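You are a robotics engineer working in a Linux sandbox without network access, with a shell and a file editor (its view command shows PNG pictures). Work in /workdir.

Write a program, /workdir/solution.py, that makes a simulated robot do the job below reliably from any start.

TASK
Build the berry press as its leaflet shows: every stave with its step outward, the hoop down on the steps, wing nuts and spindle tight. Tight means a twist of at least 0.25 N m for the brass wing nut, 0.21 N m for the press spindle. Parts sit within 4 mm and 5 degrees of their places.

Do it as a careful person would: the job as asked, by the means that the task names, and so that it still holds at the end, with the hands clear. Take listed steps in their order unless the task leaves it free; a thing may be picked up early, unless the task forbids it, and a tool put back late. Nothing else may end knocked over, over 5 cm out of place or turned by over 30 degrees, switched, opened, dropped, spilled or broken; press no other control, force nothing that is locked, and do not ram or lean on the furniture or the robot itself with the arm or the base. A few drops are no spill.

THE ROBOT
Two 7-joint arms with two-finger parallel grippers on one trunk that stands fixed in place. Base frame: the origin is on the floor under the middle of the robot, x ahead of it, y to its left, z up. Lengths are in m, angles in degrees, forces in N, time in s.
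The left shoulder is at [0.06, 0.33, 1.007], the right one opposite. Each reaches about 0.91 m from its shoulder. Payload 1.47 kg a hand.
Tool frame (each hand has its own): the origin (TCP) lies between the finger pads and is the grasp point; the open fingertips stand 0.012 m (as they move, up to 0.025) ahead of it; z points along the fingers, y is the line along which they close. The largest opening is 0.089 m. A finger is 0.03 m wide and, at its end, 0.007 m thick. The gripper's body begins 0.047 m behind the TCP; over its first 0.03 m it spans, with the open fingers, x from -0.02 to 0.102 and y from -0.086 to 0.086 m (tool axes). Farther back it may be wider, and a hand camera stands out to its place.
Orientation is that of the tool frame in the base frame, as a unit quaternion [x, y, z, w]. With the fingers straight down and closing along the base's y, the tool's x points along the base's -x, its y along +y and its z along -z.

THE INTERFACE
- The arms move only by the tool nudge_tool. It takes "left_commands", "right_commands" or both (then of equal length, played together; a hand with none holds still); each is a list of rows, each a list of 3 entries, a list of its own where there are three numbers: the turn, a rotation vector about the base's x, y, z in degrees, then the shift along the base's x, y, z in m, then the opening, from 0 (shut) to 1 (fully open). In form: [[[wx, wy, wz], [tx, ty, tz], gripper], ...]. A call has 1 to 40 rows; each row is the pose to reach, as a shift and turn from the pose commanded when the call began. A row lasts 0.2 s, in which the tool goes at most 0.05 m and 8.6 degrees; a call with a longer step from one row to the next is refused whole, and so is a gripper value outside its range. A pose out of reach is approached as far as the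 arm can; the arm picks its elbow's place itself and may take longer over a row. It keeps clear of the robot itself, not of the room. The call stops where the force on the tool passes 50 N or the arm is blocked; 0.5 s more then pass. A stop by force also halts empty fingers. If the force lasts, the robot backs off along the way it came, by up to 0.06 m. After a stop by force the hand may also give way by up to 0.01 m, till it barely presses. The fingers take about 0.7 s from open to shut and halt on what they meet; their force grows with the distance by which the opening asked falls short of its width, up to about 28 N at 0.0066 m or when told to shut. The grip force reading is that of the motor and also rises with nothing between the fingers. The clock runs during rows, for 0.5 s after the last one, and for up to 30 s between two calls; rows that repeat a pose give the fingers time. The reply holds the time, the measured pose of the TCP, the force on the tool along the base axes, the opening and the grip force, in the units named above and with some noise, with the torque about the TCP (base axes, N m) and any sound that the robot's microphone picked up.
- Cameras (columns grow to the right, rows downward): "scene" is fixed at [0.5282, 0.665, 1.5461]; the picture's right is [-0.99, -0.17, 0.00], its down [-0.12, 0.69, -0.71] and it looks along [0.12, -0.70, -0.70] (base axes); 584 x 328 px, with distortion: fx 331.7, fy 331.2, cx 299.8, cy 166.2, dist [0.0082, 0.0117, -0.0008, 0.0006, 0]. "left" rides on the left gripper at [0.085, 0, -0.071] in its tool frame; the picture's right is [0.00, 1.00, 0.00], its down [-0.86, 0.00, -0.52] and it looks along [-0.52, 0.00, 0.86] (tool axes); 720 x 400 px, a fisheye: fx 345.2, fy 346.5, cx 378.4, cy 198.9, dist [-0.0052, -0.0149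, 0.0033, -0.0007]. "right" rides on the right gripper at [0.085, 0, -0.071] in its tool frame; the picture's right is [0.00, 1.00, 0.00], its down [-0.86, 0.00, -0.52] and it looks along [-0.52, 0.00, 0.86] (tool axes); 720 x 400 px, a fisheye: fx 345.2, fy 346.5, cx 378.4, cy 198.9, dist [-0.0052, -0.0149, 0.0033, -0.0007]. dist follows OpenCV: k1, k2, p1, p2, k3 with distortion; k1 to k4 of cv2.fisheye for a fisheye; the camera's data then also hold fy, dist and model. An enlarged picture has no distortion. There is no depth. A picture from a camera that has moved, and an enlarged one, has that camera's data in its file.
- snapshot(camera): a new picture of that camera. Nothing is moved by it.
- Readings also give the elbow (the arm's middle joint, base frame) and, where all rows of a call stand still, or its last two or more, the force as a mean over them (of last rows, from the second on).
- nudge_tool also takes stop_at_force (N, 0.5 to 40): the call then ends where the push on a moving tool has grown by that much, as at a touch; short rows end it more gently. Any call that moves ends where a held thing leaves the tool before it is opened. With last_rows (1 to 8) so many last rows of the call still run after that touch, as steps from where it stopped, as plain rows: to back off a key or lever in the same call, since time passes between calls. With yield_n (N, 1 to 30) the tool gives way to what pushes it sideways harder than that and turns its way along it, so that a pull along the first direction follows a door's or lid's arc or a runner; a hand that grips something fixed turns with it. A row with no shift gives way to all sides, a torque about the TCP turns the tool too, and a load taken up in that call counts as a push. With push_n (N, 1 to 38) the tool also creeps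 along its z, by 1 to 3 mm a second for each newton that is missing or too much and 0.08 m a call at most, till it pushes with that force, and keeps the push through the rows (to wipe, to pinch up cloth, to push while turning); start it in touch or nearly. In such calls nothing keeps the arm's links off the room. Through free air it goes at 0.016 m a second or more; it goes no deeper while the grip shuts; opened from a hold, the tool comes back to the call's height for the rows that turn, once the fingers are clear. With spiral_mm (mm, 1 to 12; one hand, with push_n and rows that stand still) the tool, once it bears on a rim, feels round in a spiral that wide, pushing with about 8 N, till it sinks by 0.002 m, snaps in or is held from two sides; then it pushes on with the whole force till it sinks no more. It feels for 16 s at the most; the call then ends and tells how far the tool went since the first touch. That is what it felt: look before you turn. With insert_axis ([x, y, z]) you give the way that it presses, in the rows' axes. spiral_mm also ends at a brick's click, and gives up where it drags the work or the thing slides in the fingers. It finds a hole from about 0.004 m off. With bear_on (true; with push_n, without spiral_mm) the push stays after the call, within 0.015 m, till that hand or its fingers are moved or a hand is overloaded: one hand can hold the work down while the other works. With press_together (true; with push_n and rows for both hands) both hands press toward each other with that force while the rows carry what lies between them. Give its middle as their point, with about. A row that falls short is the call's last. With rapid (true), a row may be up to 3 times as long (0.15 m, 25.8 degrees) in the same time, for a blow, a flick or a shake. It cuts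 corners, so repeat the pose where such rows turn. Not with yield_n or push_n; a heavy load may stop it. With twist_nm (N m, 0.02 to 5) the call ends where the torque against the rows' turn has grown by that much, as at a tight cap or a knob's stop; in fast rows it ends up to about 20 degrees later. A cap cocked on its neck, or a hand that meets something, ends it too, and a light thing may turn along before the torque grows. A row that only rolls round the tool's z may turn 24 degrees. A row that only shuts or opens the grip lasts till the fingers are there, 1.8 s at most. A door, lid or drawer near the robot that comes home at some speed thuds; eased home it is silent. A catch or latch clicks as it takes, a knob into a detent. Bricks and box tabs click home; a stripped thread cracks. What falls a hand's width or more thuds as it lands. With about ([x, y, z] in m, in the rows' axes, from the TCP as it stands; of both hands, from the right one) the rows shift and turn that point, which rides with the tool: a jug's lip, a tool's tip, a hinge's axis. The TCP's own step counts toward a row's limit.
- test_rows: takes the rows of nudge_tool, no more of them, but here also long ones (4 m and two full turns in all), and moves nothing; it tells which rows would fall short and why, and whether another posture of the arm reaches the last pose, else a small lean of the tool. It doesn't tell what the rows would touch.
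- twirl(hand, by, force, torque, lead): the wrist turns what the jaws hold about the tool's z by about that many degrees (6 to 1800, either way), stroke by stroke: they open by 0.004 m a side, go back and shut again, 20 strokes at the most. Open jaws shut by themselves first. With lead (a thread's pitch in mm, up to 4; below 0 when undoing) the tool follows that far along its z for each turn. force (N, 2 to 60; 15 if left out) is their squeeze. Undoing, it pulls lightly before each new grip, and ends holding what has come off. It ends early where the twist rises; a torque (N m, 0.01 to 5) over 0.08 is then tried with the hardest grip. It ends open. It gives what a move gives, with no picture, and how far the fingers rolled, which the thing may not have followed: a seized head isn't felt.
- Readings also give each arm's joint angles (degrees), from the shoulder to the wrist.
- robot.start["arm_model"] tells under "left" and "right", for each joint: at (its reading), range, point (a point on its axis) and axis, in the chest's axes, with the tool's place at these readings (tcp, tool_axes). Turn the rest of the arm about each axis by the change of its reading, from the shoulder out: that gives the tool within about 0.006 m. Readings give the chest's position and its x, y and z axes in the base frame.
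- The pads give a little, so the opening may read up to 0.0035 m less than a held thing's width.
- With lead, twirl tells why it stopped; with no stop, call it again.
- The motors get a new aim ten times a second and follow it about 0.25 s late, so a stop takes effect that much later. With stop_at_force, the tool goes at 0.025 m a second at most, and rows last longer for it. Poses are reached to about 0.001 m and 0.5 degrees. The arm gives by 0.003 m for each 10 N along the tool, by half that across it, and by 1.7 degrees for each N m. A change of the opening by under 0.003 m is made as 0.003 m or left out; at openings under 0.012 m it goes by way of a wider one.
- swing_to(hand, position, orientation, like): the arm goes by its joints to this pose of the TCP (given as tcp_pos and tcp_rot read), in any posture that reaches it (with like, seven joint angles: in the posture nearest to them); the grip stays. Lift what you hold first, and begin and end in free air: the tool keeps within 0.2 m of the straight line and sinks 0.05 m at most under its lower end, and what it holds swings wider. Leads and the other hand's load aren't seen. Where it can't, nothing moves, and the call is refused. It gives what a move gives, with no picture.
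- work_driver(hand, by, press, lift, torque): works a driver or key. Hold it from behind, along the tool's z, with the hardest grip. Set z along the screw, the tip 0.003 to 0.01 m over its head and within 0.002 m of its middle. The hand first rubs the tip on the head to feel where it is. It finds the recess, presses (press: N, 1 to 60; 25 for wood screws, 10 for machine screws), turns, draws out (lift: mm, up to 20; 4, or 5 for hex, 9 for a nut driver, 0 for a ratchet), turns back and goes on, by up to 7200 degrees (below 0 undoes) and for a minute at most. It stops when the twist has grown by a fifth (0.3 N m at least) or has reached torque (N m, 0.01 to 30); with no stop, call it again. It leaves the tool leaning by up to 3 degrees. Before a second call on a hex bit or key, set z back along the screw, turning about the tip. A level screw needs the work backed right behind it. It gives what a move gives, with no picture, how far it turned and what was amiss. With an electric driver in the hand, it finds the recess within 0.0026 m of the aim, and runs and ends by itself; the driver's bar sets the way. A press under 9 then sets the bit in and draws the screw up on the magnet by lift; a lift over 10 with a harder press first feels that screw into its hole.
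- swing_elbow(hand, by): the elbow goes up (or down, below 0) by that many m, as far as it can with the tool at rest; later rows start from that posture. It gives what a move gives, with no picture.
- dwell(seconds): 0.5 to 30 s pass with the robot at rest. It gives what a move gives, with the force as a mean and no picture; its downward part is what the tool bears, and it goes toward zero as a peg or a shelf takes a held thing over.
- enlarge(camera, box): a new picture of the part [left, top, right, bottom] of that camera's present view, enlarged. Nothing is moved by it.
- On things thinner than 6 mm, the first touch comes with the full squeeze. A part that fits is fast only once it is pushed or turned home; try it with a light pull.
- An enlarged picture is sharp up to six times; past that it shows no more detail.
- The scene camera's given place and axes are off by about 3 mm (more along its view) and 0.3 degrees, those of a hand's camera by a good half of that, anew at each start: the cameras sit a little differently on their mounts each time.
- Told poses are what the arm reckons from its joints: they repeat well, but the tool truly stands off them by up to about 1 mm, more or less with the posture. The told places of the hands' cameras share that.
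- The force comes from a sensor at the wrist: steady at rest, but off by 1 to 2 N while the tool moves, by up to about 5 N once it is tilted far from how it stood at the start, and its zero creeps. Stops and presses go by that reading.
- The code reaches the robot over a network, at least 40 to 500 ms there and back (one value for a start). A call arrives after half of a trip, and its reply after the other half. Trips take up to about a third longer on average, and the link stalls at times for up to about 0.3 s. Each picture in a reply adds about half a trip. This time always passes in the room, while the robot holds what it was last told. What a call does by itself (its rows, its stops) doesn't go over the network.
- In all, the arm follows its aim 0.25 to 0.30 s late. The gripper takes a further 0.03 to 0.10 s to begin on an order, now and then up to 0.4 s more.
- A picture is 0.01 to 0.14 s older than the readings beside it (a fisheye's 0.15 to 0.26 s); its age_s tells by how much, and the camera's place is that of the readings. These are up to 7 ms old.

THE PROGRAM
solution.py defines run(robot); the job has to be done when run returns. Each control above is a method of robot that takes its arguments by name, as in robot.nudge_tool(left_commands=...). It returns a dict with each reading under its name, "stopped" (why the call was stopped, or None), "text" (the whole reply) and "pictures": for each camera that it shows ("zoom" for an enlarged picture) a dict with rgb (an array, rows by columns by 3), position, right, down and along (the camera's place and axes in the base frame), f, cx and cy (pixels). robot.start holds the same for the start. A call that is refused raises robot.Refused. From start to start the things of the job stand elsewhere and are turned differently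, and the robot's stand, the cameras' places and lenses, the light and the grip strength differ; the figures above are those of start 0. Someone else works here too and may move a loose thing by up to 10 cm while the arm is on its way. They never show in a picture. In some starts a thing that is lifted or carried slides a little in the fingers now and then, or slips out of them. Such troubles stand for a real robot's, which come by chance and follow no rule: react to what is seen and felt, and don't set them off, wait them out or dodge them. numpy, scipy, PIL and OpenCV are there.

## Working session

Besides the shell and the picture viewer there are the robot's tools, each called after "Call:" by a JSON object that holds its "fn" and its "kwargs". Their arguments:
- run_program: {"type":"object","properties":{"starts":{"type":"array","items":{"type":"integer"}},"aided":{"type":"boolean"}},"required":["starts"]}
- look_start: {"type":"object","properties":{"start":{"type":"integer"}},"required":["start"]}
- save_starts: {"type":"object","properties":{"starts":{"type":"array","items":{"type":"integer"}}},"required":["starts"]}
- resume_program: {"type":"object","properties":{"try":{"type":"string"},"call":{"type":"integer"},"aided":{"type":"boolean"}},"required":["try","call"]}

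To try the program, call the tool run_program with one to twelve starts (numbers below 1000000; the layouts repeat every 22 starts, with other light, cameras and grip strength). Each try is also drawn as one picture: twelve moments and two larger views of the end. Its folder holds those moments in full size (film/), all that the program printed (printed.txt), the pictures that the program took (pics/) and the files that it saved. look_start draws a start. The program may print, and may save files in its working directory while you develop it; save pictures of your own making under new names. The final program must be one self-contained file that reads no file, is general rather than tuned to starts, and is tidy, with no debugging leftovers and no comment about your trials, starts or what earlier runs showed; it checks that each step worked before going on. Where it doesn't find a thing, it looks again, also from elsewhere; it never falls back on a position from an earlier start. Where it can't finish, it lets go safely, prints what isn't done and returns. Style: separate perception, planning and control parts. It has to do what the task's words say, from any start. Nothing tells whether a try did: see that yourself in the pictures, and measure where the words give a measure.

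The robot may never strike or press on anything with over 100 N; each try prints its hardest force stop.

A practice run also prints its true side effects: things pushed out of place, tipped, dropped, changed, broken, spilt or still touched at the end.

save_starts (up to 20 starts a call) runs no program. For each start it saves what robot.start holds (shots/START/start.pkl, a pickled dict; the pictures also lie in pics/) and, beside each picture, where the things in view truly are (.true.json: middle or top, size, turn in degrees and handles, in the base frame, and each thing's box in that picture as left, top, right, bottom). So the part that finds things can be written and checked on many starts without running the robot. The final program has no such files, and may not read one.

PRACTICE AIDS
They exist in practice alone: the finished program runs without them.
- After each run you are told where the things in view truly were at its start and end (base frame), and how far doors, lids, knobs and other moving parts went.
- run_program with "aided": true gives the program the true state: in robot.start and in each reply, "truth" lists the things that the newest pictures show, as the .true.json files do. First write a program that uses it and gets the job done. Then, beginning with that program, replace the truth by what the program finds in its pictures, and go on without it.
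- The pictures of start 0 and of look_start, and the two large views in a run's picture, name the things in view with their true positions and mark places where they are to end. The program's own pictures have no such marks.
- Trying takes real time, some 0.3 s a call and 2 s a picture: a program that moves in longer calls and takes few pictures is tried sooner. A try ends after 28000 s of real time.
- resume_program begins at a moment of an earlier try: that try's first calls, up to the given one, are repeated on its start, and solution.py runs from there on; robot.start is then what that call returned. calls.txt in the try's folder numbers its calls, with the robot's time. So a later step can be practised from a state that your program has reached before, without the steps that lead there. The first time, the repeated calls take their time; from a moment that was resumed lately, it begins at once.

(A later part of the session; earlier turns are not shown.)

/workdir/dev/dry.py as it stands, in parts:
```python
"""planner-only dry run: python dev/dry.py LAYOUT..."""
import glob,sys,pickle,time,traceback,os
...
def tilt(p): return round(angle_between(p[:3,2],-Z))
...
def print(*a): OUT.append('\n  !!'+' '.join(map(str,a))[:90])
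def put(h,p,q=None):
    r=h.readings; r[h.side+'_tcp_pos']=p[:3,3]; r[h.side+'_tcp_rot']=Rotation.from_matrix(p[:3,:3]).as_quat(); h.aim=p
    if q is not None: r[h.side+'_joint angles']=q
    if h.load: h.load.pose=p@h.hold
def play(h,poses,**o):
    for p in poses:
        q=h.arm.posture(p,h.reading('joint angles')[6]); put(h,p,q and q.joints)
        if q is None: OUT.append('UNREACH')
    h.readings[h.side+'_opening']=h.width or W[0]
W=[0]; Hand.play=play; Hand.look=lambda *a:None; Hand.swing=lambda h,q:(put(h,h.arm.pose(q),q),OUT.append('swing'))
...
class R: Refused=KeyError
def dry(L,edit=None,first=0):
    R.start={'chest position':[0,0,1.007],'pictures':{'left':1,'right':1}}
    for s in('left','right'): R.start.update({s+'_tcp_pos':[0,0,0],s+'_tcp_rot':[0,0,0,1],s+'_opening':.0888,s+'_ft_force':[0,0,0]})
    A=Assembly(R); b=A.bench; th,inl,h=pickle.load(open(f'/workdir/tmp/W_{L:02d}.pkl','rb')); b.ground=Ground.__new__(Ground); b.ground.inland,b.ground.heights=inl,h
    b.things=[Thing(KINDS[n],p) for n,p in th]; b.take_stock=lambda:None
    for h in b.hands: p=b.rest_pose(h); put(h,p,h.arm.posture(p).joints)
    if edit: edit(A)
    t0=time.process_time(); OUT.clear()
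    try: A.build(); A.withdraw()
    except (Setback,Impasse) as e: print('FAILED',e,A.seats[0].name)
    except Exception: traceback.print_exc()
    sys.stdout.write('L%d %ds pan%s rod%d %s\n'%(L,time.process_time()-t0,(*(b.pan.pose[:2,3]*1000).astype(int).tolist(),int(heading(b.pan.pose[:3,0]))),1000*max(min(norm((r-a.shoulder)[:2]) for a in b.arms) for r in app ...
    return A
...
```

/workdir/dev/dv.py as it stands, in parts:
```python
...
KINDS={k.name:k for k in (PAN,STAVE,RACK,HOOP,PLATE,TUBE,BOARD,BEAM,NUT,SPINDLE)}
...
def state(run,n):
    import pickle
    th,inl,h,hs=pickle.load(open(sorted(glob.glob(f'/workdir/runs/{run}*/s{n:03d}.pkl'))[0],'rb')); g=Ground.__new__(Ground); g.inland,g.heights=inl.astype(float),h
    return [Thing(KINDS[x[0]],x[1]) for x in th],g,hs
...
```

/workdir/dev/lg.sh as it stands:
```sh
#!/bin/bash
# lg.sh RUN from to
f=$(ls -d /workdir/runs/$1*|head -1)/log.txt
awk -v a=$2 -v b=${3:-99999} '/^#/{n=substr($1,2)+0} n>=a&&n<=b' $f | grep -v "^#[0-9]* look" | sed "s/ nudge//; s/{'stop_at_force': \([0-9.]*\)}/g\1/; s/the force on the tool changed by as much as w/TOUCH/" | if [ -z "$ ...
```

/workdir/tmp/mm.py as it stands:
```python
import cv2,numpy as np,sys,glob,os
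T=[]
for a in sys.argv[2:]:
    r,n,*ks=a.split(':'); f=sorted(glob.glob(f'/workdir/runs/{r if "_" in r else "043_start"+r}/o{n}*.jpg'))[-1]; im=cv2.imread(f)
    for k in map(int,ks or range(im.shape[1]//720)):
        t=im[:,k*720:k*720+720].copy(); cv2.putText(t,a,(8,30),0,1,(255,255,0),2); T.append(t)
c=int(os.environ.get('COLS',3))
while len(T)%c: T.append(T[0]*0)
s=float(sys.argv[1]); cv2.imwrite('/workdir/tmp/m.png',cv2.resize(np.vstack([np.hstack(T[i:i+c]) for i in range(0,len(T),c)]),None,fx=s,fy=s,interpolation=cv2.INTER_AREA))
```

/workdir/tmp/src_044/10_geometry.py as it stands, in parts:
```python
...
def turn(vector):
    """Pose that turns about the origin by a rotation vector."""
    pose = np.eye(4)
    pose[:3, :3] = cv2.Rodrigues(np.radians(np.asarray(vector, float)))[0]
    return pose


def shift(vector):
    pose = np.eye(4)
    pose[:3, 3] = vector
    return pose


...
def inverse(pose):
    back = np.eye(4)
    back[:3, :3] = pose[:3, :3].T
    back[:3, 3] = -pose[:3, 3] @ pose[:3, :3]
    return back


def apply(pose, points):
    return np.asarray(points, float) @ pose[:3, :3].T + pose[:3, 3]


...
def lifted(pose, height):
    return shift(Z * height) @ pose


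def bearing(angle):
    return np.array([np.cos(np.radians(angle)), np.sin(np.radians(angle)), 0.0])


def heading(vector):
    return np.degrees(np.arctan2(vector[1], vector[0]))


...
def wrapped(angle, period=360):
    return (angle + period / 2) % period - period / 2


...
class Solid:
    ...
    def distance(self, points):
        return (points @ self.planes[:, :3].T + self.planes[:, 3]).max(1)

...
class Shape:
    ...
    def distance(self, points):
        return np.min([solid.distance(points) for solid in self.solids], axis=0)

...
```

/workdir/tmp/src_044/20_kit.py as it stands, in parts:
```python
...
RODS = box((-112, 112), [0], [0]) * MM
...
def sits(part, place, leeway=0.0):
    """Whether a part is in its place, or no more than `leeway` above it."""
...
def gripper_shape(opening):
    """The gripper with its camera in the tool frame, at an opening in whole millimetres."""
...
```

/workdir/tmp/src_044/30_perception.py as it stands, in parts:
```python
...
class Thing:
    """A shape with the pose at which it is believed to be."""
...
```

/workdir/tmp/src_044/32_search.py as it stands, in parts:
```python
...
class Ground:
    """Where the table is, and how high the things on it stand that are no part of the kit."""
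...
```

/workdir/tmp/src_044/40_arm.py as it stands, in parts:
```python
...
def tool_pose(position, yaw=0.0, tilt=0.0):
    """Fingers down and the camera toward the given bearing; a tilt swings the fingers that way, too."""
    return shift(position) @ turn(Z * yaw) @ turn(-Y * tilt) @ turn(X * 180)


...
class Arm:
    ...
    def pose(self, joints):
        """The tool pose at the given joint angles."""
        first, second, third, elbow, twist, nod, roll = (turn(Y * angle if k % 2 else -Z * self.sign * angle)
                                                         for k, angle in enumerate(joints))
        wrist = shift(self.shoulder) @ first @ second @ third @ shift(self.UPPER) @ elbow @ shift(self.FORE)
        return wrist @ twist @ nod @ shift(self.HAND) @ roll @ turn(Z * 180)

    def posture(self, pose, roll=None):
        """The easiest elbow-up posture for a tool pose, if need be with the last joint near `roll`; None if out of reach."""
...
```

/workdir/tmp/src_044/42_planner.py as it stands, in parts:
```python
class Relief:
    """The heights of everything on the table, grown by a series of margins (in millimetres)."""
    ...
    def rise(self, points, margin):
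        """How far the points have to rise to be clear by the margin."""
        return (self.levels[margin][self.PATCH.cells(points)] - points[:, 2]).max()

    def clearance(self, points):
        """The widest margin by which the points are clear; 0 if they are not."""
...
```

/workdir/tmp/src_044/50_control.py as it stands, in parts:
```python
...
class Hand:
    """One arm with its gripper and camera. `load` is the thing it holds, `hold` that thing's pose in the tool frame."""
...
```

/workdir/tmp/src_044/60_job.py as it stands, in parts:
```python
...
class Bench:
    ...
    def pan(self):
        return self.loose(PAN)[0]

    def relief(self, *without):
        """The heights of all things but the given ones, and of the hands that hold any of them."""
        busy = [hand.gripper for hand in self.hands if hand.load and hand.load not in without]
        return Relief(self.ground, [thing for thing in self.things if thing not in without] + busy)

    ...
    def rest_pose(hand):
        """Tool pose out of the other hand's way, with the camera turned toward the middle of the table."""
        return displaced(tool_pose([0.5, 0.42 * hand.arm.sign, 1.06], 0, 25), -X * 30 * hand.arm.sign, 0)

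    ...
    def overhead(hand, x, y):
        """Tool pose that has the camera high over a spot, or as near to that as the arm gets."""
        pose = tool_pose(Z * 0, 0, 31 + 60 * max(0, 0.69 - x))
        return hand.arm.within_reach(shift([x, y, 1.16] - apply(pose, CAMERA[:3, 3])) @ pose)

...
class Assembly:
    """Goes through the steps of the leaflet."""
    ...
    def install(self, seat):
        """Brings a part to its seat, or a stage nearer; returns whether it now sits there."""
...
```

```bash
cd /workdir && cat src/42_planner.py
```

```text
class Relief:
    """The heights of everything on the table, grown by a series of margins (in millimetres)."""

    PATCH = Patch((0.3, -0.75), (1.1, 0.65), MM)
    MARGINS = (0, 1, 2, 3, 5, 8, 12, 20)

    def __init__(self, ground, things):
        self.ground = ground
        heights = cv2.resize(ground.heights.astype(np.float32), self.PATCH.size[::-1], interpolation=cv2.INTER_NEAREST)
        for thing in things:
            points = apply(thing.pose, thing.shape.skin)
            np.maximum.at(heights, self.PATCH.cells(points), points[:, 2].astype(np.float32))
        self.levels = {0: heights}
        for less, margin in zip(self.MARGINS, self.MARGINS[1:]):
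            heights = cv2.dilate(heights, disc(margin - less))
            self.levels[margin] = heights + 0.5 * MM + (margin - 0.5) * MM * ramp(heights - TABLE, 0.012, 0.06)

    def rise(self, points, margin):
        """How far the points have to rise to be clear by the margin."""
        return (self.levels[margin][self.PATCH.cells(points)] - points[:, 2]).max()

    def clearance(self, points):
        """The widest margin by which the points are clear; 0 if they are not."""
        cells, heights = np.ravel_multi_index(self.PATCH.cells(points), self.PATCH.size), points[:, 2]
        for margin in self.MARGINS[:0:-1]:
            within = self.levels[margin].take(cells) > heights
            if not within.any():
                return margin
            cells, heights = cells[within], heights[within]
        return 0


@functools.cache
def hand_points(width, opening):
    """Points on the gripper, in the tool frame, as it goes between two openings."""
    return np.vstack([gripper_shape(round(opening / MM)).skin, gripper_shape(round(width / MM)).points])


def load_points(shape, hold):
    """Points on a held part, in the tool frame, with room for it to slide in the fingers."""
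    points = apply(hold, shape.skin[::3])
    return np.vstack([points, points - 12 * MM * hold[:3, 2]])


def forearm_points(posture):
    """Points under the wrist and the forearm."""
    return np.vstack([circle(0.045, -0.05, 8) + point for point in np.linspace(posture.wrist, posture.elbow, 6)[:4]])


def is_sound(shape, hold, width):
    """Whether both pads, and nothing else of the hand, meet a part at an opening."""
    points = apply(hold, shape.skin)
    x, y, z = points.T
    y = y[(np.abs(x) < 12.5 * MM) & (z < fingertip(width) - 2.8 * MM) & (np.abs(y) < width / 2 + 2 * MM)]
    return len(y) > 0 and np.ptp(y) > width - 0.7 * MM and not gripper_shape(round(width / MM) + 3).contains(points)


HOVER = 25 * MM
Grasp = collections.namedtuple("Grasp", "tool width opening")
Transfer = collections.namedtuple("Transfer", "cost arm grasp start end approach retreat")


class GraspPlanner:
    """Chooses the arm and the grasp with which a part gets from where it is to one of the poses where it should be."""

    DEPTHS = ((9, 0), (14, 0.3), (5, 0.8), (2, 3))
    OFFSETS = ((0, 0), (-5, 0.6), (5, 0.6), (-9, 1.6), (9, 1.6))
    GAPS = ((14, 0), (7, 1.2))
    STEEPEST_PICK, STEEPEST_PUT = 65, 100
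    FIRM_BANK, FRAIL_BANK = 26.7, 51.5
    LEAST_CROWDING = 0.3
    VIEWING = 0.06

    def __init__(self, relief, arms, kind, entry, grips=None):
        """`entry` is the height from which the part is lowered."""
        self.relief, self.arms, self.kind, self.entry = relief, arms, kind, entry
        self.grips = grips or kind.grips
        choices = itertools.product(self.DEPTHS, self.OFFSETS, self.GAPS)
        self.variants = sorted((sum(cost for _, cost in choice), *(size * MM for size, _ in choice)) for choice in choices)

    def best(self, starts, ends, shunned=()):
        """The cheapest transfer, or None. Tool poses near the `shunned` ones cost extra."""
        best = Transfer(np.inf, *[None] * 6)
        starts = [start @ twin for start in starts for twin in self.kind.twins]
        for grip in self.grips:
            if grip.cost + 3 * self.LEAST_CROWDING < best.cost:
                best = self._improved(best, self._approaches(grip, starts, ends), grip.width, shunned)
        return best if best.arm else None

    def _improved(self, best, approaches, width, shunned):
        for cost, arm, basis, picks, puts in sorted(approaches, key=lambda a: a[3][0][0] + a[4][0][0]):
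            for extra, depth, offset, gap in self.variants:
                spare = best.cost - cost - extra
                if picks[0][0] + puts[0][0] + 2 * self.LEAST_CROWDING >= spare:
                    break
                grasp = Grasp(basis @ shift([offset, 0, depth - fingertip(width)]), width, width + gap)
                pick_cost, pick = self._roomiest(grasp, picks, spare - puts[0][0], shunned)
                put_cost, put = self._roomiest(grasp, puts, spare - pick_cost, shunned) if pick is not None else (0, None)
                approach = None if put is None else self._way_out(arm, grasp, pick, self.VIEWING)
                retreat = None if approach is None else self._way_out(arm, grasp, put, self.entry)
                if retreat is not None:
                    best = Transfer(cost + extra + pick_cost + put_cost, arm, grasp, pick, put, approach, retreat)
        return best

    def best_end(self, arm, grasp, ends):
        """The best of the poses in which to leave a part that is already held, or None."""
        tilts = [(angle_between(pose[:3, :3] @ grasp.tool[:3, 2], -Z), pose) for pose in ends]
        options = [(tilt, pose) for tilt, pose in tilts if tilt < self.STEEPEST_PUT]
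        return self._roomiest(grasp, self._stances(arm, grasp.tool, options, self.entry), np.inf, ())[1]

    def _approaches(self, grip, starts, ends):
        point, line, width, cost = grip
        bank = self.FIRM_BANK if any(grip is firm for firm in self.kind.firm_grips) else self.FRAIL_BANK
        for sign, angle in itertools.product((1, -1), np.arange(0, 360, 7.5)):
            basis = frame(point, sign * line, apply(turn(line * angle), -Y if abs(line[2]) > 0.9 else -Z))
            upper = [[(angle_between(pose[:3, :3] @ basis[:3, 2], -Z), pose) for pose in poses
                      if -pose[2, :3] @ basis[:3, 2] > np.cos(np.radians(tilt)) and abs(pose[2, :3] @ line) < np.sin(np.radians(bank))]
                     for poses, tilt in ((starts, self.STEEPEST_PICK), (ends, self.STEEPEST_PUT))]
            usual = basis @ shift(Z * (self.DEPTHS[0][0] * MM - fingertip(width)))
            for arm in self.arms if all(upper) else ():
                picks = self._stances(arm, usual, upper[0], self.VIEWING)
                puts = picks and self._stances(arm, usual, upper[1], self.entry)
                if puts:
                    yield cost, arm, basis, picks, puts

    def _stances(self, arm, hold, options, rise):
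        """Those of the part's poses at which the arm can hold it this way, with their costs, the cheapest first."""
        stances = []
        for tilt, pose in options:
            tool = pose @ hold
            low = arm.posture(tool)
            high = low and arm.posture(lifted(tool, rise), low.joints[6])
            if high and self.relief.rise(forearm_points(low), 20) < 0:
                stances.append(((tilt / 40) ** 2 + 0.5 * max(low.strain, high.strain), pose))
        return sorted(stances, key=lambda stance: stance[0])

    def _roomiest(self, grasp, stances, limit, shunned):
        best = None
        for cost, pose in stances:
            if cost + self.LEAST_CROWDING >= limit:
                break
            tool = pose @ grasp.tool
            room = self.relief.clearance(apply(tool, hand_points(grasp.width, grasp.opening)))
            cost += 6 / room + sum(apart(tool, other) < 0.03 and norm(tool - other) < 0.3 for other in shunned) if room else np.inf
            if cost < limit:
                limit, best = cost, pose
        return limit, best

    def _way_out(self, arm, grasp, pose, rise):
        """The shift, in the tool frame, by which the open hand gets clear of the part; None if the grasp is not sound."""
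        tool = pose @ grasp.tool
        if not (arm.posture(tool) and arm.posture(lifted(tool, rise)) and is_sound(self.kind.shape, inverse(grasp.tool), grasp.width)):
            return None
        own = hand_points(grasp.width, grasp.opening)
        for direction in (tool[2, :3], -Z):
            steps = [tool @ shift(direction * length) for length in np.linspace(0, self.VIEWING, 5)]
            if arm.posture(steps[-1]) and not any(self._touches(step, grasp.opening, pose)
                                                  or self.relief.rise(apply(step, own), 1) > 0 for step in steps):
                points = np.vstack([hand_points(grasp.width, grasp.width), load_points(self.kind.shape, inverse(grasp.tool))])
                free = self.kind is PAN or RoutePlanner(self.relief, arm, points).can_leave(lifted(tool, rise))
                return shift(direction * self.VIEWING) if free else None
        return None

    def _touches(self, tool, opening, pose):
        return gripper_shape(round(opening / MM)).contains(apply(inverse(tool) @ pose, self.kind.shape.skin))


def sweep(start, end, laps):
    """Poses from one tool pose to another that swing and roll the tool separately; `laps` adds full rolls."""
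    def parts(pose):
        swing = unit(np.cross(-Z, pose[:3, 2])) * angle_between(-Z, pose[:3, 2])
        return np.array([*pose[:3, 3], *swing, heading((turn(-swing) @ pose)[:3, 0])])

    first, change = parts(start), parts(end) - parts(start)
    change[6] = wrapped(change[6]) + 360 * laps
    count = int(max(norm(change[:3]) / 0.04, norm(change[3:]) / 7)) + 1
    blends = first + np.linspace(0, 1, count + 1)[1:, None] * change
    return [shift(blend[:3]) @ turn(blend[3:6]) @ tool_pose(Z * 0, blend[6]) for blend in blends]


class RoutePlanner:
    """Finds a way for a hand: up, across over everything, and down."""

    MARGINS = ((20, 12), (12, 5), (8, 2))

    def __init__(self, relief, arm, points):
        """`points` lie on the hand and on what it holds, in the tool frame."""
        self.relief, self.arm, self.points = relief, arm, points

    def best(self, start, end, roll):
        """Poses that lead from one tool pose, with the last joint at `roll`, to another; None if there is no way."""
        goal = self.arm.posture(end)
        if goal is None:
            return None
        rooms = [self.relief.clearance(apply(pose, self.points)) for pose in (start, end)]
        for (margin, tightest), inward, rise in itertools.product(self.MARGINS, (0, 0.05, 0.12), np.arange(0, 0.33, 0.015)):
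            height = max(start[2, 3], end[2, 3]) + rise
            up, down = self._climb(start, height, inward), self._climb(end, height, inward)[::-1]
            for across in sorted((sweep(up[-1], down[0], laps) for laps in (-1, 0, 1)), key=len)[:2]:
                legs = ([up[-1], *across], margin), (up, min(tightest, rooms[0])), (down, min(tightest, rooms[1]))
                if all(self._clear(*leg) for leg in legs) and abs(self._final_roll(up[1:] + across + down, roll) - goal.joints[6]) < 45:
                    return up[1:] + across + down[1:]
        return None

    def split(self, route):
        """A route divided into the part that is well clear of everything, and the tight end of it."""
        tail = [route[-1]]
        for count in range(len(route) - 1, 0, -1):
            for pose in interpolate(route[count], route[count - 1], 0.005):
                if self.relief.rise(apply(tail[-1], self.points), 12) <= 0:
                    return [*route[:count], tail[-1]], [*route[count:]] * (len(tail) > 1)
                tail.append(pose)
        return route[:1], route[1:]

    def way_up(self, pose):
        return self._climb(pose, pose[2, 3] + max(0, self.relief.rise(apply(pose, self.points), 12)) + 0.03, 0)

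    def can_leave(self, pose):
        return self._clear(self.way_up(pose), min(3, self.relief.clearance(apply(pose, self.points))))

    def _climb(self, pose, height, inward):
        """The corners of a way up that leans toward the shoulder where the arm would get too short."""
        corners, depth = [pose], pose[2, 3] - apply(pose, self.points)[:, 2].min()
        for level in np.linspace(pose[2, 3], height, int((height - pose[2, 3]) / 0.02) + 2)[1:]:
            lower, straight = pose, lifted(pose, level - pose[2, 3])
            pose = self.arm.leaned_into_reach(straight, depth)
            if not np.allclose(pose, straight):
                corners.append(lower)
        return [*corners, pose, shift(self.arm.inward(pose) * inward) @ pose]

    def _clear(self, poses, margin):
        steps = (pose for pair in zip(poses, poses[1:]) for pose in interpolate(*pair, 0.022, 8))
        return not margin or all(self.relief.rise(apply(pose, self.points), margin) <= 0 for pose in steps)

    def _final_roll(self, poses, roll):
        for pose in poses:
            posture = self.arm.posture(pose, roll)
            if posture is None or self.relief.rise(forearm_points(posture), 12) > 0:
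                return np.inf
            roll = posture.joints[6]
        return roll


class DragPlanner:
    """Plans how the pan, too heavy to lift, is slid to where the hands reach all of it from above.

    Drawn by a point off its middle, it swings in behind that point like a trailer.
    """

    FOOT_RADIUS = 0.1
    OUTLINE = np.vstack([circle(0.1), box((-0.126, 0.126), (-0.014, 0.014), [0])])

    def __init__(self, relief, arms, pan, staves):
        self.relief, self.arms, self.pan, self.staves = relief, arms, pan, staves

    def slid(self, pinch, pulls):
        """The poses of the pan after each of the straight pulls on a point of it."""
        lever = self.pan.pose[:3, :3] @ (pinch * [1, 1, 0])
        skew = np.radians(wrapped(heading(lever) - heading(pulls.T)))
        decay = np.exp(-norm(pulls, axis=1) * norm(lever) / (lever @ lever + self.FOOT_RADIUS ** 2))
        swings = turns(Z, np.degrees(2 * np.arctan(np.tan(skew / 2) * decay) - skew))
        poses = np.tile(self.pan.pose, (len(pulls), 1, 1))
        poses[:, :3, :3] = swings @ self.pan.pose[:3, :3]
        poses[:, :3, 3] += lever + pulls - swings @ lever
        return poses

    def awkwardness(self, poses):
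        """For each pose of the pan, how far it is from easy reach and how much its rods crowd the staves in the racks."""
        def placed(points):
            return points @ poses[:, :3, :3].transpose(0, 2, 1) + poses[:, None, :3, 3]

        def reach(points, arms):
            return np.min([norm((points - arm.shoulder)[..., :2], axis=2) for arm in arms], 0).max(1)

        rods, pockets = placed(RODS), placed(circle(POCKET_RADIUS, 0, 12))
        beyond = [reach(rods, self.arms[1:]) - 0.65, 4 * (reach(rods, self.arms) - 0.67), reach(pockets, self.arms) - 0.66]
        gaps = [norm(apply(inverse(stave.pose), rods)[..., :2] / [0.055, 0.09], axis=2) for stave in self.staves]
        inland = self.relief.ground.inland[Ground.PATCH.cells(placed(self.OUTLINE))].min(1)
        return ((np.maximum(beyond, 0) ** 2).sum(0) / 0.03 ** 2 + sum(ramp(gap, 1.1, 0.7).sum(1) for gap in gaps)
                + 200 * ramp(inland, 0.012, 0))

    def best(self, arm):
        """A grasp and the poses through which it takes the pan; None where no pull is worth it."""
        pulls = box(np.arange(-0.26, 0.1, 0.008), np.arange(-0.16, 0.161, 0.01), [0])
        pulls = pulls[norm(pulls, axis=1) > 0.02]
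        skin = PAN.shape.skin[(PAN.shape.skin[:, 2] < 0.008) & (norm(PAN.shape.skin, axis=1) > 0.085)] + 4 * MM * Z
        limit, best = self.awkwardness(self.pan.pose[None])[0] - 1.5, None
        options = [(self.awkwardness(self.slid(grip.point, pulls)) + 2 * norm(pulls, axis=1), grip) for grip in PAN.grips]
        for costs, grip in sorted(options, key=lambda option: option[0].min()):
            for k in np.argsort(costs)[:(costs < limit).sum()]:
                way = self.slid(grip.point, np.linspace(0, pulls[k], int(norm(pulls[k]) / 0.008) + 2))
                if self.relief.rise(apply(way[-1], skin), 8) < 0 and all(self.relief.rise(apply(pose, skin), 2) < 0 for pose in way[:2:-1]):
                    transfer = GraspPlanner(self.relief, [arm], PAN, GraspPlanner.VIEWING, grips=[grip]).best([way[0]], [way[-1]])
                    if transfer and costs[k] + 0.2 * transfer.cost < limit:
                        limit, best = costs[k] + 0.2 * transfer.cost, (transfer, way)
                    break
        return best


def steady_rests(kind):
    """The ways in which a part can safely be left on the table, the handiest first. From a slant, it tips toward upright."""
    pitches = {NUT: (0, 25, 90, 128), BEAM: (0, 40, 90, 130, 180), PLATE: (0, 45, 60, 140)}.get(kind)
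    if pitches:
        return [kind.resting(turn(X * pitch)) for pitch in pitches]
    return {TUBE: kind.rests[::-1], SPINDLE: kind.rests[1:2]}.get(kind, kind.rests)


def unhandiness(relief, arm, spot):
    """How far a spot on the table is from an arm's easy reach, how crowded, and how near to the edge."""
    crowding = max(0, relief.rise(circle(0.03) + spot, 20)) + max(0, relief.rise(circle(0.06, 0.04) + spot, 20))
    return max(0.58, norm((spot - arm.shoulder)[:2])) + 2 * crowding + 2 * max(0, 0.1 - relief.ground.from_edge(spot))


def resting_places(part, rest, relief, arm, count, margin=12):
    """For each of some free spots, the nearest and handiest first, the poses in which a part can be left there."""
    spots = [spot for spot in Patch((0.5, -0.55), (0.88, 0.4), 0.02).points(TABLE).reshape(-1, 3) if relief.ground.from_edge(spot) > 0.035]
    skin, places = part.shape.skin[::5], {}
    for spot in sorted(spots, key=lambda spot: unhandiness(relief, arm, spot) + 0.4 * norm(spot - part.middle)):
        if len(places) < count and all(norm(spot - other) > 3 * margin * MM for other in places):
            poses = [shift(spot - TABLE * Z) @ turn(Z * yaw) @ rest for yaw in range(0, 360, 20 if margin > 8 else 10)]
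            poses = [pose for pose in poses if relief.ground.from_edge(apply(pose, part.shape.corners)) > 0
                     and relief.rise(apply(pose, skin), margin) < 2 * MM]
            if poses:
                places[tuple(spot)] = poses
    return list(places.values())


def plan_ferry(relief, arms, part, ends, entry, shunned):
    """A transfer to a free spot from which a part can go on to one of the ends, else just to a handier one; or None."""
    kind, fallback = part.kind, None
    arm = min(arms, key=lambda arm: norm(part.middle + ends[0][:3, 3] - 2 * arm.shoulder))
    for rest in steady_rests(kind):
        for poses in resting_places(part, rest, relief, arm, 5):
            poses = [pose for pose in poses if pose[0, 2] < 0.3 and norm(apply(pose - part.pose, kind.shape.middle)) > 0.03]
            first = GraspPlanner(relief, arms, kind, HOVER).best([part.pose], poses, shunned)
            if first and GraspPlanner(relief, arms, kind, entry, kind.firm_grips).best([first.end], ends):
                return first
            fallback = fallback or first
        if fallback:
            break
    return fallback


def gap_between(first, second):
    return first.shape.distance(apply(inverse(first.pose) @ second.pose, second.shape.skin[::10])).min()


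def plan_removal(relief, arms, part, neighbour):
    """A transfer that takes a part well away from its neighbour; or None."""
    arm = min(arms, key=lambda arm: norm(part.middle - arm.shoulder))
    poses = sum(resting_places(part, steady_rests(part.kind)[0], relief, arm, 14), [])
    return GraspPlanner(relief, arms, part.kind, HOVER).best(
        [part.pose], [pose for pose in poses if gap_between(part.at(pose), neighbour) > 0.045])


def plan_stroke(relief, arm, part, push, attitude):
    """The tool poses between which shut fingers in an attitude give a part a push; None if they have no room for that."""
    own, corners, ahead = hand_points(MM, MM), apply(part.pose, part.shape.corners), unit(push)
    tool = shift(part.middle) @ attitude @ shift(-Z * fingertip(0))
    tool = lifted(tool, TABLE - apply(tool, own)[:, 2].min())
    points, top = apply(tool, own), corners[:, 2].max()
    behind = ahead * ((corners @ ahead).min() - (points[points[:, 2] < top] @ ahead).max())
    steps, rise = np.linspace(behind - 8 * MM * ahead, behind + push, 20), 0
    for step in steps:
        rise = max(rise, relief.rise(points + step, 3) + MM)
        if TABLE + rise > top - 7 * MM:
            return None
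    start, end = (shift(step + Z * rise) @ tool for step in steps[[0, -1]])
    return (start, end) if all(arm.posture(lifted(pose, height)) for pose in (start, end) for height in (0.045, 0)) else None


def plan_push(relief, arms, part, shunned):
    """An arm and the tool poses between which it pushes a part to a handier spot, away from the shunned poses; or None."""
    def drawback(arm, push):
        return (unhandiness(relief, arm, foot + push) + 20 * max(0, relief.rise(skin + push, 12))
                + 0.2 * sum(ramp(norm((foot + push - pose[:3, 3])[:2]), 0.06, 0.02) for pose in shunned))

    skin, foot = apply(part.pose, part.shape.skin), np.array([*part.middle[:2], TABLE])
    touching = max(0, relief.rise(skin, 1)) + MM
    pushes = [bearing(angle) * length for angle in range(0, 360, 15) for length in (0.03, 0.06, 0.1, 0.15)]
    pushes = [(drawback(arm, push), arm, push) for push in pushes if relief.ground.from_edge(skin + push) >= 0.02
              and all(relief.rise(skin + step, 1) <= touching for step in np.linspace(0, 1.2 * push, 20)) for arm in arms]
    leans = [Z * 0, *(bearing(angle) * lean for angle in range(0, 360, 45) for lean in (12, 24, 36, 48))]
    stances = [(norm(lean) / 600 + cost, lean, yaw) for lean in leans for yaw, cost in ((90, 0), (-90, 0), (0, 0.03), (180, 0.03))]
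    for (_, arm, push), (_, lean, yaw) in sorted(itertools.product(pushes, stances), key=lambda pair: pair[0][0] + pair[1][0]):
        stroke = plan_stroke(relief, arm, part, push, turn(lean) @ tool_pose(Z * 0, heading(push) + yaw))
        if stroke:
            return arm, *stroke
    return None
```

```bash
cd /workdir && cat > tmp/e21.py <<'E'
exec(open('dev/dv.py').read())
import pickle
r='044_start4'
th,g,hs=state(r,791); R=Relief(g,th); pan=th[0]
print('pan',pan.pose[:3,3].round(4),heading(pan.pose[:3,0]),'rods',apply(pan.pose,RODS).round(3))
raw=pickle.load(open(f'runs/{r}/s791.pkl','rb'))
h=raw[3][1]; print([type(x) for x in h])
P=[x for x in h if isinstance(x,np.ndarray) and x.shape==(4,4)][1]; print(P.round(3))
for w in (60,89):
    pts=gripper_shape(w).skin
    for dz in (0,-.002,-.004):
        q=apply(lifted(P,dz),pts)
        out=[]
        for t in th:
            d=t.shape.distance(apply(inverse(t.pose),q)); k=d.argmin()
            if d[k]<.012: out.append((t.kind.name,round(d[k]*1000,1),(pts[k]*1000).round().tolist()))
        print(w,dz,R.clearance(q),out)
E
OMP_NUM_THREADS=1 python tmp/e21.py; grep -n "^ *79[0-2]\b\|^ *80[01]\b" runs/044_start4/calls.txt | cut -c1-300; grep -n "register pan\|TRACK pan" runs/044_start4/log.txt | awk -F: '$1>700' | head -20 | cut -c1-170; grep -n "^#791\|^#930" runs/044_start4/log.txt | cut -c1-20
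```

```text
pan [0.5855 0.0506 0.7402] -66.74084813902019 rods [[ 0.541  0.154  0.74 ]
 [ 0.63  -0.052  0.74 ]]
[<class 'numpy.ndarray'>, <class 'float'>, <class 'NoneType'>, <class 'numpy.ndarray'>]
[[-1.    -0.     0.     0.004]
 [-0.     1.    -0.001  0.   ]
 [-0.    -0.001 -1.     0.088]
 [ 0.     0.     0.     1.   ]]
60 0 0 []
60 -0.002 0 []
60 -0.004 0 []
89 0 0 []
89 -0.002 0 []
89 -0.004 0 []
790:790 2437.6 s enlarge
791:791 2474.0 s nudge_tool
792:792 2480.3 s nudge_tool
800:800 2519.1 s enlarge
801:801 2545.8 s nudge_tool
712:    register pan (585.4 50.9 739.7 y-66.6 t0.0) moved -0.0 0.6 0.0 rot 0.0 0.0 -0.3 score 0.95  TRUTH d -0.3 0.1 0.2 dyaw 0.4 tilt 0
721:    register pan (585.2 50.6 739.9 y-66.6 t0.0) moved -0.3 -0.2 0.2 rot 0.0 0.0 -0.0 score 0.93  TRUTH d -0.5 -0.2 0.4 dyaw 0.4 tilt 0
754:    register pan (585.5 50.8 739.6 y-66.6 t0.0) moved 0.3 0.2 -0.3 rot 0.0 0.0 -0.0 score 0.84  TRUTH d -0.3 0.1 0.1 dyaw 0.4 tilt 0
1199:    register pan (585.3 50.6 739.4 y-66.7 t0.0) moved -0.2 0.3 -1.0 rot 0.0 0.0 -0.1 score 0.83  TRUTH d -0.4 -0.2 -0.1 dyaw 0.3 tilt 0
1260:    register pan (585.6 50.9 739.8 y-66.6 t0.0) moved 0.1 0.3 0.0 rot 0.0 0.0 0.1 score 0.88  TRUTH d -0.1 0.1 0.3 dyaw 0.4 tilt 0
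1269:    register pan (585.8 50.3 739.7 y-66.7 t0.0) moved 0.2 -0.5 -0.1 rot 0.0 0.0 -0.2 score 0.85  TRUTH d 0.1 -0.4 0.2 dyaw 0.3 tilt 0
1306:    register pan (585.2 50.8 739.9 y-66.6 t0.0) moved -0.7 0.4 0.2 rot 0.0 0.0 0.1 score 0.91  TRUTH d -0.6 0.0 0.4 dyaw 0.4 tilt 0
1315:    register pan (585.5 50.8 739.8 y-66.6 t0.0) moved 0.3 0.0 -0.1 rot 0.0 0.0 0.0 score 0.90  TRUTH d -0.2 0.1 0.3 dyaw 0.4 tilt 0
1346:    register pan (585.7 50.2 739.6 y-66.7 t0.0) moved 0.2 -0.7 -0.2 rot 0.0 0.0 -0.1 score 0.81  TRUTH d -0.0 -0.6 0.1 dyaw 0.3 tilt 0
1359:    register pan (585.3 50.5 739.8 y-66.4 t0.0) moved -0.4 0.2 0.4 rot 0.0 0.0 0.3 score 0.91  TRUTH d -0.4 -0.3 0.3 dyaw 0.6 tilt 0
1368:    register pan (585.0 50.2 739.4 y-66.4 t0.0) moved -0.3 -0.4 -0.4 rot 0.0 0.0 0.1 score 0.90  TRUTH d -0.7 -0.6 -0.1 dyaw 0.6 tilt 0
1393:    register pan (585.9 50.5 739.8 y-66.6 t0.0) moved 0.9 0.4 0.4 rot 0.0 0.0 -0.3 score 0.80  TRUTH d 0.2 -0.3 0.3 dyaw 0.4 tilt 0
1406:    register pan (585.0 50.5 739.2 y-66.7 t0.0) moved -0.8 0.1 -0.5 rot 0.0 0.0 -0.1 score 0.86  TRUTH d -0.7 -0.3 -0.3 dyaw 0.3 tilt 0
1415:    register pan (585.5 50.4 739.9 y-66.6 t0.0) moved 0.5 -0.0 0.7 rot 0.0 0.0 0.0 score 0.96  TRUTH d -0.2 -0.3 0.4 dyaw 0.4 tilt 0
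1468:    register pan (585.7 50.1 739.5 y-66.6 t0.0) moved 0.0 -0.6 0.2 rot 0.0 0.0 0.1 score 0.80  TRUTH d 0.0 -0.7 -0.0 dyaw 0.4 tilt 0
1498:    register pan (585.4 50.8 739.7 y-66.9 t0.0) moved -0.2 0.3 -0.4 rot 0.0 0.0 -0.3 score 0.83  TRUTH d -0.3 0.1 0.2 dyaw 0.1 tilt 0
1507:    register pan (585.5 50.6 739.5 y-66.8 t0.0) moved 0.1 -0.2 -0.2 rot 0.0 0.0 0.2 score 0.82  TRUTH d -0.2 -0.2 0.0 dyaw 0.2 tilt 0
1530:    register pan (585.7 50.8 739.4 y-66.7 t0.0) moved 0.2 0.2 -0.1 rot 0.0 0.0 0.1 score 0.84  TRUTH d -0.0 -0.0 -0.1 dyaw 0.3 tilt 0
1542:    register pan (585.0 51.1 739.7 y-66.7 t0.0) moved -0.9 -1.2 0.4 rot 0.0 0.0 -0.1 score 0.84  TRUTH d -0.8 0.3 0.2 dyaw 0.3 tilt 0
1551:    register pan (584.8 50.9 739.8 y-66.7 t0.0) moved -0.2 -0.1 0.0 rot 0.0 0.0 0.1 score 0.90  TRUTH d -0.9 0.2 0.3 dyaw 0.3 tilt 0
1010:#791 t2474 nudg
1173:#930 look r [30
```

```bash
cd /workdir && cat > tmp/e21.py <<'E'
__name__='x'
exec(open('dev/dv.py').read())
import pickle,builtins
r='044_start4'
th,g,hs=state(r,791); raw=pickle.load(open(f'runs/{r}/s791.pkl','rb'))[0]
_state=[(t.kind.name,t.pose,x[2]) for t,x in zip(th,raw)]; G=(g.inland,g.heights)
exec(open('dev/dry.py').read()); pr=builtins.print
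R.start={'chest position':[0,0,1.007],'pictures':{'left':1,'right':1}}
for s in('left','right'): R.start.update({s+'_tcp_pos':[0,0,0],s+'_tcp_rot':[0,0,0,1],s+'_opening':.0888,s+'_ft_force':[0,0,0]})
A=Assembly(R); b=A.bench; b.ground=Ground.__new__(Ground); b.ground.inland,b.ground.heights=G
b.things=[Thing(KINDS[n],p) for n,p,_ in _state]
for t,(n,p,bu) in zip(b.things,_state):
    if bu: b.built[t]=inverse(b.things[0].pose)@p
for h in b.hands: p=b.rest_pose(h); put(h,p,h.arm.posture(p).joints)
h=b.hands[1]; p=b.overhead(h,.69,-.12); put(h,p,h.arm.posture(p).joints)
seat=[s for s in b.seats[:12] if not any(sits(t,b.pan.pose@s.pose) for t in b.built)][0]; b.seats[:12]=[seat]
_p=Hand.play
def pl(h,poses,**o):
    Rl=b.relief()
    pr('play',len(poses),o)
    for p in poses[-9:]:
        pts=gripper_shape(60).skin; q=apply(p,pts); out=[]
        for t in b.things:
            d=t.shape.distance(apply(inverse(t.pose),q)); k=d.argmin()
            if d[k]<.02: out.append((t.kind.name,round(float(d[k])*1000,1),(pts[k]*1000).round().tolist()))
        po=h.arm.posture(p)
        pr((p[:3,3]*1000).round(),round(heading(p[:3,0])),tilt(p),Rl.clearance(q),out[:3],po.joints.round(),po.wrist.round(3))
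    _p(h,poses,**o)
    if len(poses)<12: raise SystemExit
Hand.play=pl
A.install(seat)
E
OMP_NUM_THREADS=1 python tmp/e21.py 2>&1 | cut -c1-260
```

```text
play 14 {}
[ 585. -253. 1060.] -7 31 20 [] [ 28. -11. -21. 125.   8.  36.   4.] [ 0.401 -0.302  1.234]
[ 568. -287. 1060.] -8 32 20 [] [ 23. -15. -21. 128.  15.  38.  -4.] [ 0.386 -0.335  1.236]
[ 551. -320. 1060.] -10 33 20 [] [ 18. -17. -21. 129.  21.  42. -12.] [ 0.372 -0.37   1.239]
[ 534. -353. 1060.] -11 35 20 [] [ 10. -19. -20. 130.  27.  47. -20.] [ 0.36  -0.405  1.243]
[ 517. -387. 1060.] -12 36 20 [] [ 13. -20. -29. 129.  27.  52. -24.] [ 0.347 -0.446  1.245]
[ 500. -420. 1060.] -13 38 20 [] [  1. -18. -25. 127.  33.  60. -32.] [ 0.337 -0.483  1.25 ]
[ 500. -420. 1060.] -13 38 20 [] [  1. -18. -25. 127.  33.  60. -32.] [ 0.337 -0.483  1.25 ]
[ 500. -420. 1060.] -13 38 20 [] [  1. -18. -25. 127.  33.  60. -32.] [ 0.337 -0.483  1.25 ]
[ 500. -420. 1060.] -13 38 20 [] [  1. -18. -25. 127.  33.  60. -32.] [ 0.337 -0.483  1.25 ]
play 16 {}
[ 636.  352. 1060.] 18 7 20 [] [-2. 24. -4. 70.  8. 89. 12.] [0.571 0.371 1.309]
[ 659.  341. 1060.] 20 8 20 [] [ -6.  38.   7.  48.  -2. 102.  20.] [0.614 0.352 1.314]
[ 659.  341. 1060.] 20 8 20 [] [ -6.  38.   7.  48.  -2. 102.  20.] [0.614 0.352 1.314]
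[ 659.  341. 1020.] 20 8 20 [] [-7. 34.  8. 60. -2. 93. 20.] [0.614 0.352 1.274]
[659. 341. 980.] 20 8 20 [] [ 2. 33. -6. 68.  5. 86. 16.] [0.614 0.347 1.234]
[659. 341. 940.] 20 8 20 [] [ 1. 33. -4. 74.  5. 80. 16.] [0.614 0.347 1.194]
[659. 341. 900.] 20 8 20 [] [ 1. 35. -3. 79.  4. 74. 16.] [0.614 0.347 1.155]
[659. 341. 860.] 20 8 20 [] [-0. 37. -3. 82.  4. 69. 16.] [0.614 0.347 1.115]
[659. 341. 860.] 20 8 20 [] [-0. 37. -3. 82.  4. 69. 16.] [0.614 0.347 1.115]
play 7 {}
[659. 341. 860.] 20 8 20 [] [-0. 37. -3. 82.  4. 69. 16.] [0.614 0.347 1.115]
[659. 341. 860.] 20 8 20 [] [-0. 37. -3. 82.  4. 69. 16.] [0.614 0.347 1.115]
[671. 308. 860.] 20 8 20 [] [ 1. 39.  0. 78.  3. 70. 20.] [0.626 0.319 1.114]
[683. 275. 860.] 20 8 20 [] [ 2. 42.  4. 73.  1. 72. 24.] [0.638 0.292 1.114]
[683. 275. 860.] 20 8 20 [] [ 2. 42.  4. 73.  1. 72. 24.] [0.638 0.292 1.114]
[683. 275. 830.] 20 8 20 [] [ 1. 44.  4. 75.  0. 68. 24.] [0.638 0.292 1.084]
[683. 275. 830.] 20 8 20 [] [ 1. 44.  4. 75.  0. 68. 24.] [0.638 0.292 1.084]
```

```bash
cd /workdir && cat > tmp/e21.py <<'E'
exec(open('dev/dv.py').read())
th,g,hs=state('044_start4',791); R=Relief(g,th)
for ang in range(0,360,45):
    best=min((turn(bearing(ang)*36)@tool_pose(Z*0,y) for y in np.arange(0,360,15)),key=lambda p:abs(wrapped(heading(-p[:3,0])+135.1)))
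    P=shift([.6827,-.0285,.8853])@best
    o=[]
    for w in (89,60):
        pts=gripper_shape(w).skin; q=apply(P,pts); d=th[0].shape.distance(apply(inverse(th[0].pose),q)); k=d.argmin()
        o.append((w,'rise5 %.1f'%(R.rise(q,5)*1000),'dist %.1f'%(d[k]*1000),(pts[k]*1000).round().tolist()))
    print(ang,round(heading(-P[:3,0]),1),o)
E
OMP_NUM_THREADS=1 python tmp/e21.py 2>&1 | cut -c1-260
```

```text
0 -141.0 [(89, 'rise5 -32.8', 'dist 20.9', [-19.0, -34.0, -45.0]), (60, 'rise5 -35.2', 'dist 20.6', [-16.0, -32.0, -32.0])]
45 -135.0 [(89, 'rise5 -62.5', 'dist 35.9', [-16.0, -47.0, -10.0]), (60, 'rise5 -46.4', 'dist 34.1', [-16.0, -37.0, -16.0])]
90 -129.0 [(89, 'rise5 -41.2', 'dist 41.8', [-16.0, -44.0, 9.0]), (60, 'rise5 -98.4', 'dist 33.2', [-16.0, -30.0, 18.0])]
135 -135.0 [(89, 'rise5 -12.7', 'dist 38.9', [-16.0, -44.0, 9.0]), (60, 'rise5 -36.6', 'dist 28.0', [-16.0, -30.0, 18.0])]
180 -141.0 [(89, 'rise5 -2.3', 'dist 32.0', [-16.0, -44.0, 9.0]), (60, 'rise5 -16.0', 'dist 25.2', [-16.0, -30.0, 18.0])]
225 -135.0 [(89, 'rise5 2.4', 'dist 33.1', [-19.0, -7.0, -45.0]), (60, 'rise5 -10.2', 'dist 33.1', [-19.0, -7.0, -45.0])]
270 -129.0 [(89, 'rise5 2.2', 'dist 13.4', [-20.0, -5.0, -50.0]), (60, 'rise5 -15.5', 'dist 13.4', [-20.0, -5.0, -50.0])]
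315 -135.0 [(89, 'rise5 0.4', 'dist 6.3', [-20.0, -20.0, -52.0]), (60, 'rise5 0.4', 'dist 6.3', [-20.0, -20.0, -52.0])]
```

```bash
cd /workdir && M=1 W=200 dev/lg.sh 044_start4 789 803 | grep "^#79[169]\|^#80[13]"; M=1 W=200 dev/lg.sh 044_start4 760 850 | grep " (68[0-9]\.. -[23]"; grep -n "TEXT" runs/044_start4/log.txt | awk -F: '$1>1005 && $1<1030' | cut -c1-300; COLS=2 python tmp/mm.py .7 044_start4:802 044_start4:804 2>&1 | tail -2
```

```text
#791 t2474 r 28  (680.3 -29.6 889.7 y-135.2 t35.6) F 0.0 -0.9 1.2 M 0.06 0.06 0.10 w60.0 j7 143  the force on the tool passed its limit at 90 
#796 t2510 r 28  (682.0 -28.9 888.7 y-135.4 t35.8) F 0.7 -0.4 1.6 M 0.05 0.14 0.11 w60.0 j7 130  the force on the tool passed its limit at 50 
#799 t2519 r 10  (597.3 -272.7 1053.0 y0.5 t34.7) F 0.2 -0.5 1.2 M 0.09 0.10 0.07 w88.7 j7 18  
#801 t2546 r 28  (683.3 -28.5 888.2 y-134.8 t36.1) F 1.4 0.3 5.4 M -0.10 0.34 0.07 w60.0 j7 121 e 0.6 0.0 2.9 
#803 t2549 r 9  (731.2 -77.5 817.9 y-135.1 t36.1) F 0.4 -0.7 0.9 M 0.06 0.07 0.10 w60.0 j7 109 e -1.0 0.5 -2.9 
#791 t2474 r 28  (680.3 -29.6 889.7 y-135.2 t35.6) F 0.0 -0.9 1.2 M 0.06 0.06 0.10 w60.0 j7 143  the force on the tool passed its limit at 90 
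#796 t2510 r 28  (682.0 -28.9 888.7 y-135.4 t35.8) F 0.7 -0.4 1.6 M 0.05 0.14 0.11 w60.0 j7 130  the force on the tool passed its limit at 50 
#801 t2546 r 28  (683.3 -28.5 888.2 y-134.8 t36.1) F 1.4 0.3 5.4 M -0.10 0.34 0.07 w60.0 j7 121 e 0.6 0.0 2.9 
#827 t2628 r 28  (681.5 -30.1 889.5 y-135.2 t35.9) F -2.1 -2.2 8.0 M -0.09 0.33 0.15 w60.0 j7 117 e 0.3 -1.5 3.8 
#835 t2670 r 28  (682.7 -29.3 888.2 y-135.1 t35.9) F 2.2 0.8 1.3 M 0.01 0.12 0.05 w60.0 j7 113  the force on the tool passed its limit at 50 
#849 t2718 swing r 0  (681.0 -215.7 1002.6 y4.6 t38.1) F 0.5 -0.4 0.4 M 0.06 0.07 0.05 w88.7 j7 4  
                            ~~~~~~~~~~~~~~~~~~~~~~~~~~~~~~~~~~~~~~~~~~~~~~~~~~~~~~~~~~~~~~~~~~~~~~~~~~~~~~~~^^^^
IndexError: list index out of range
```

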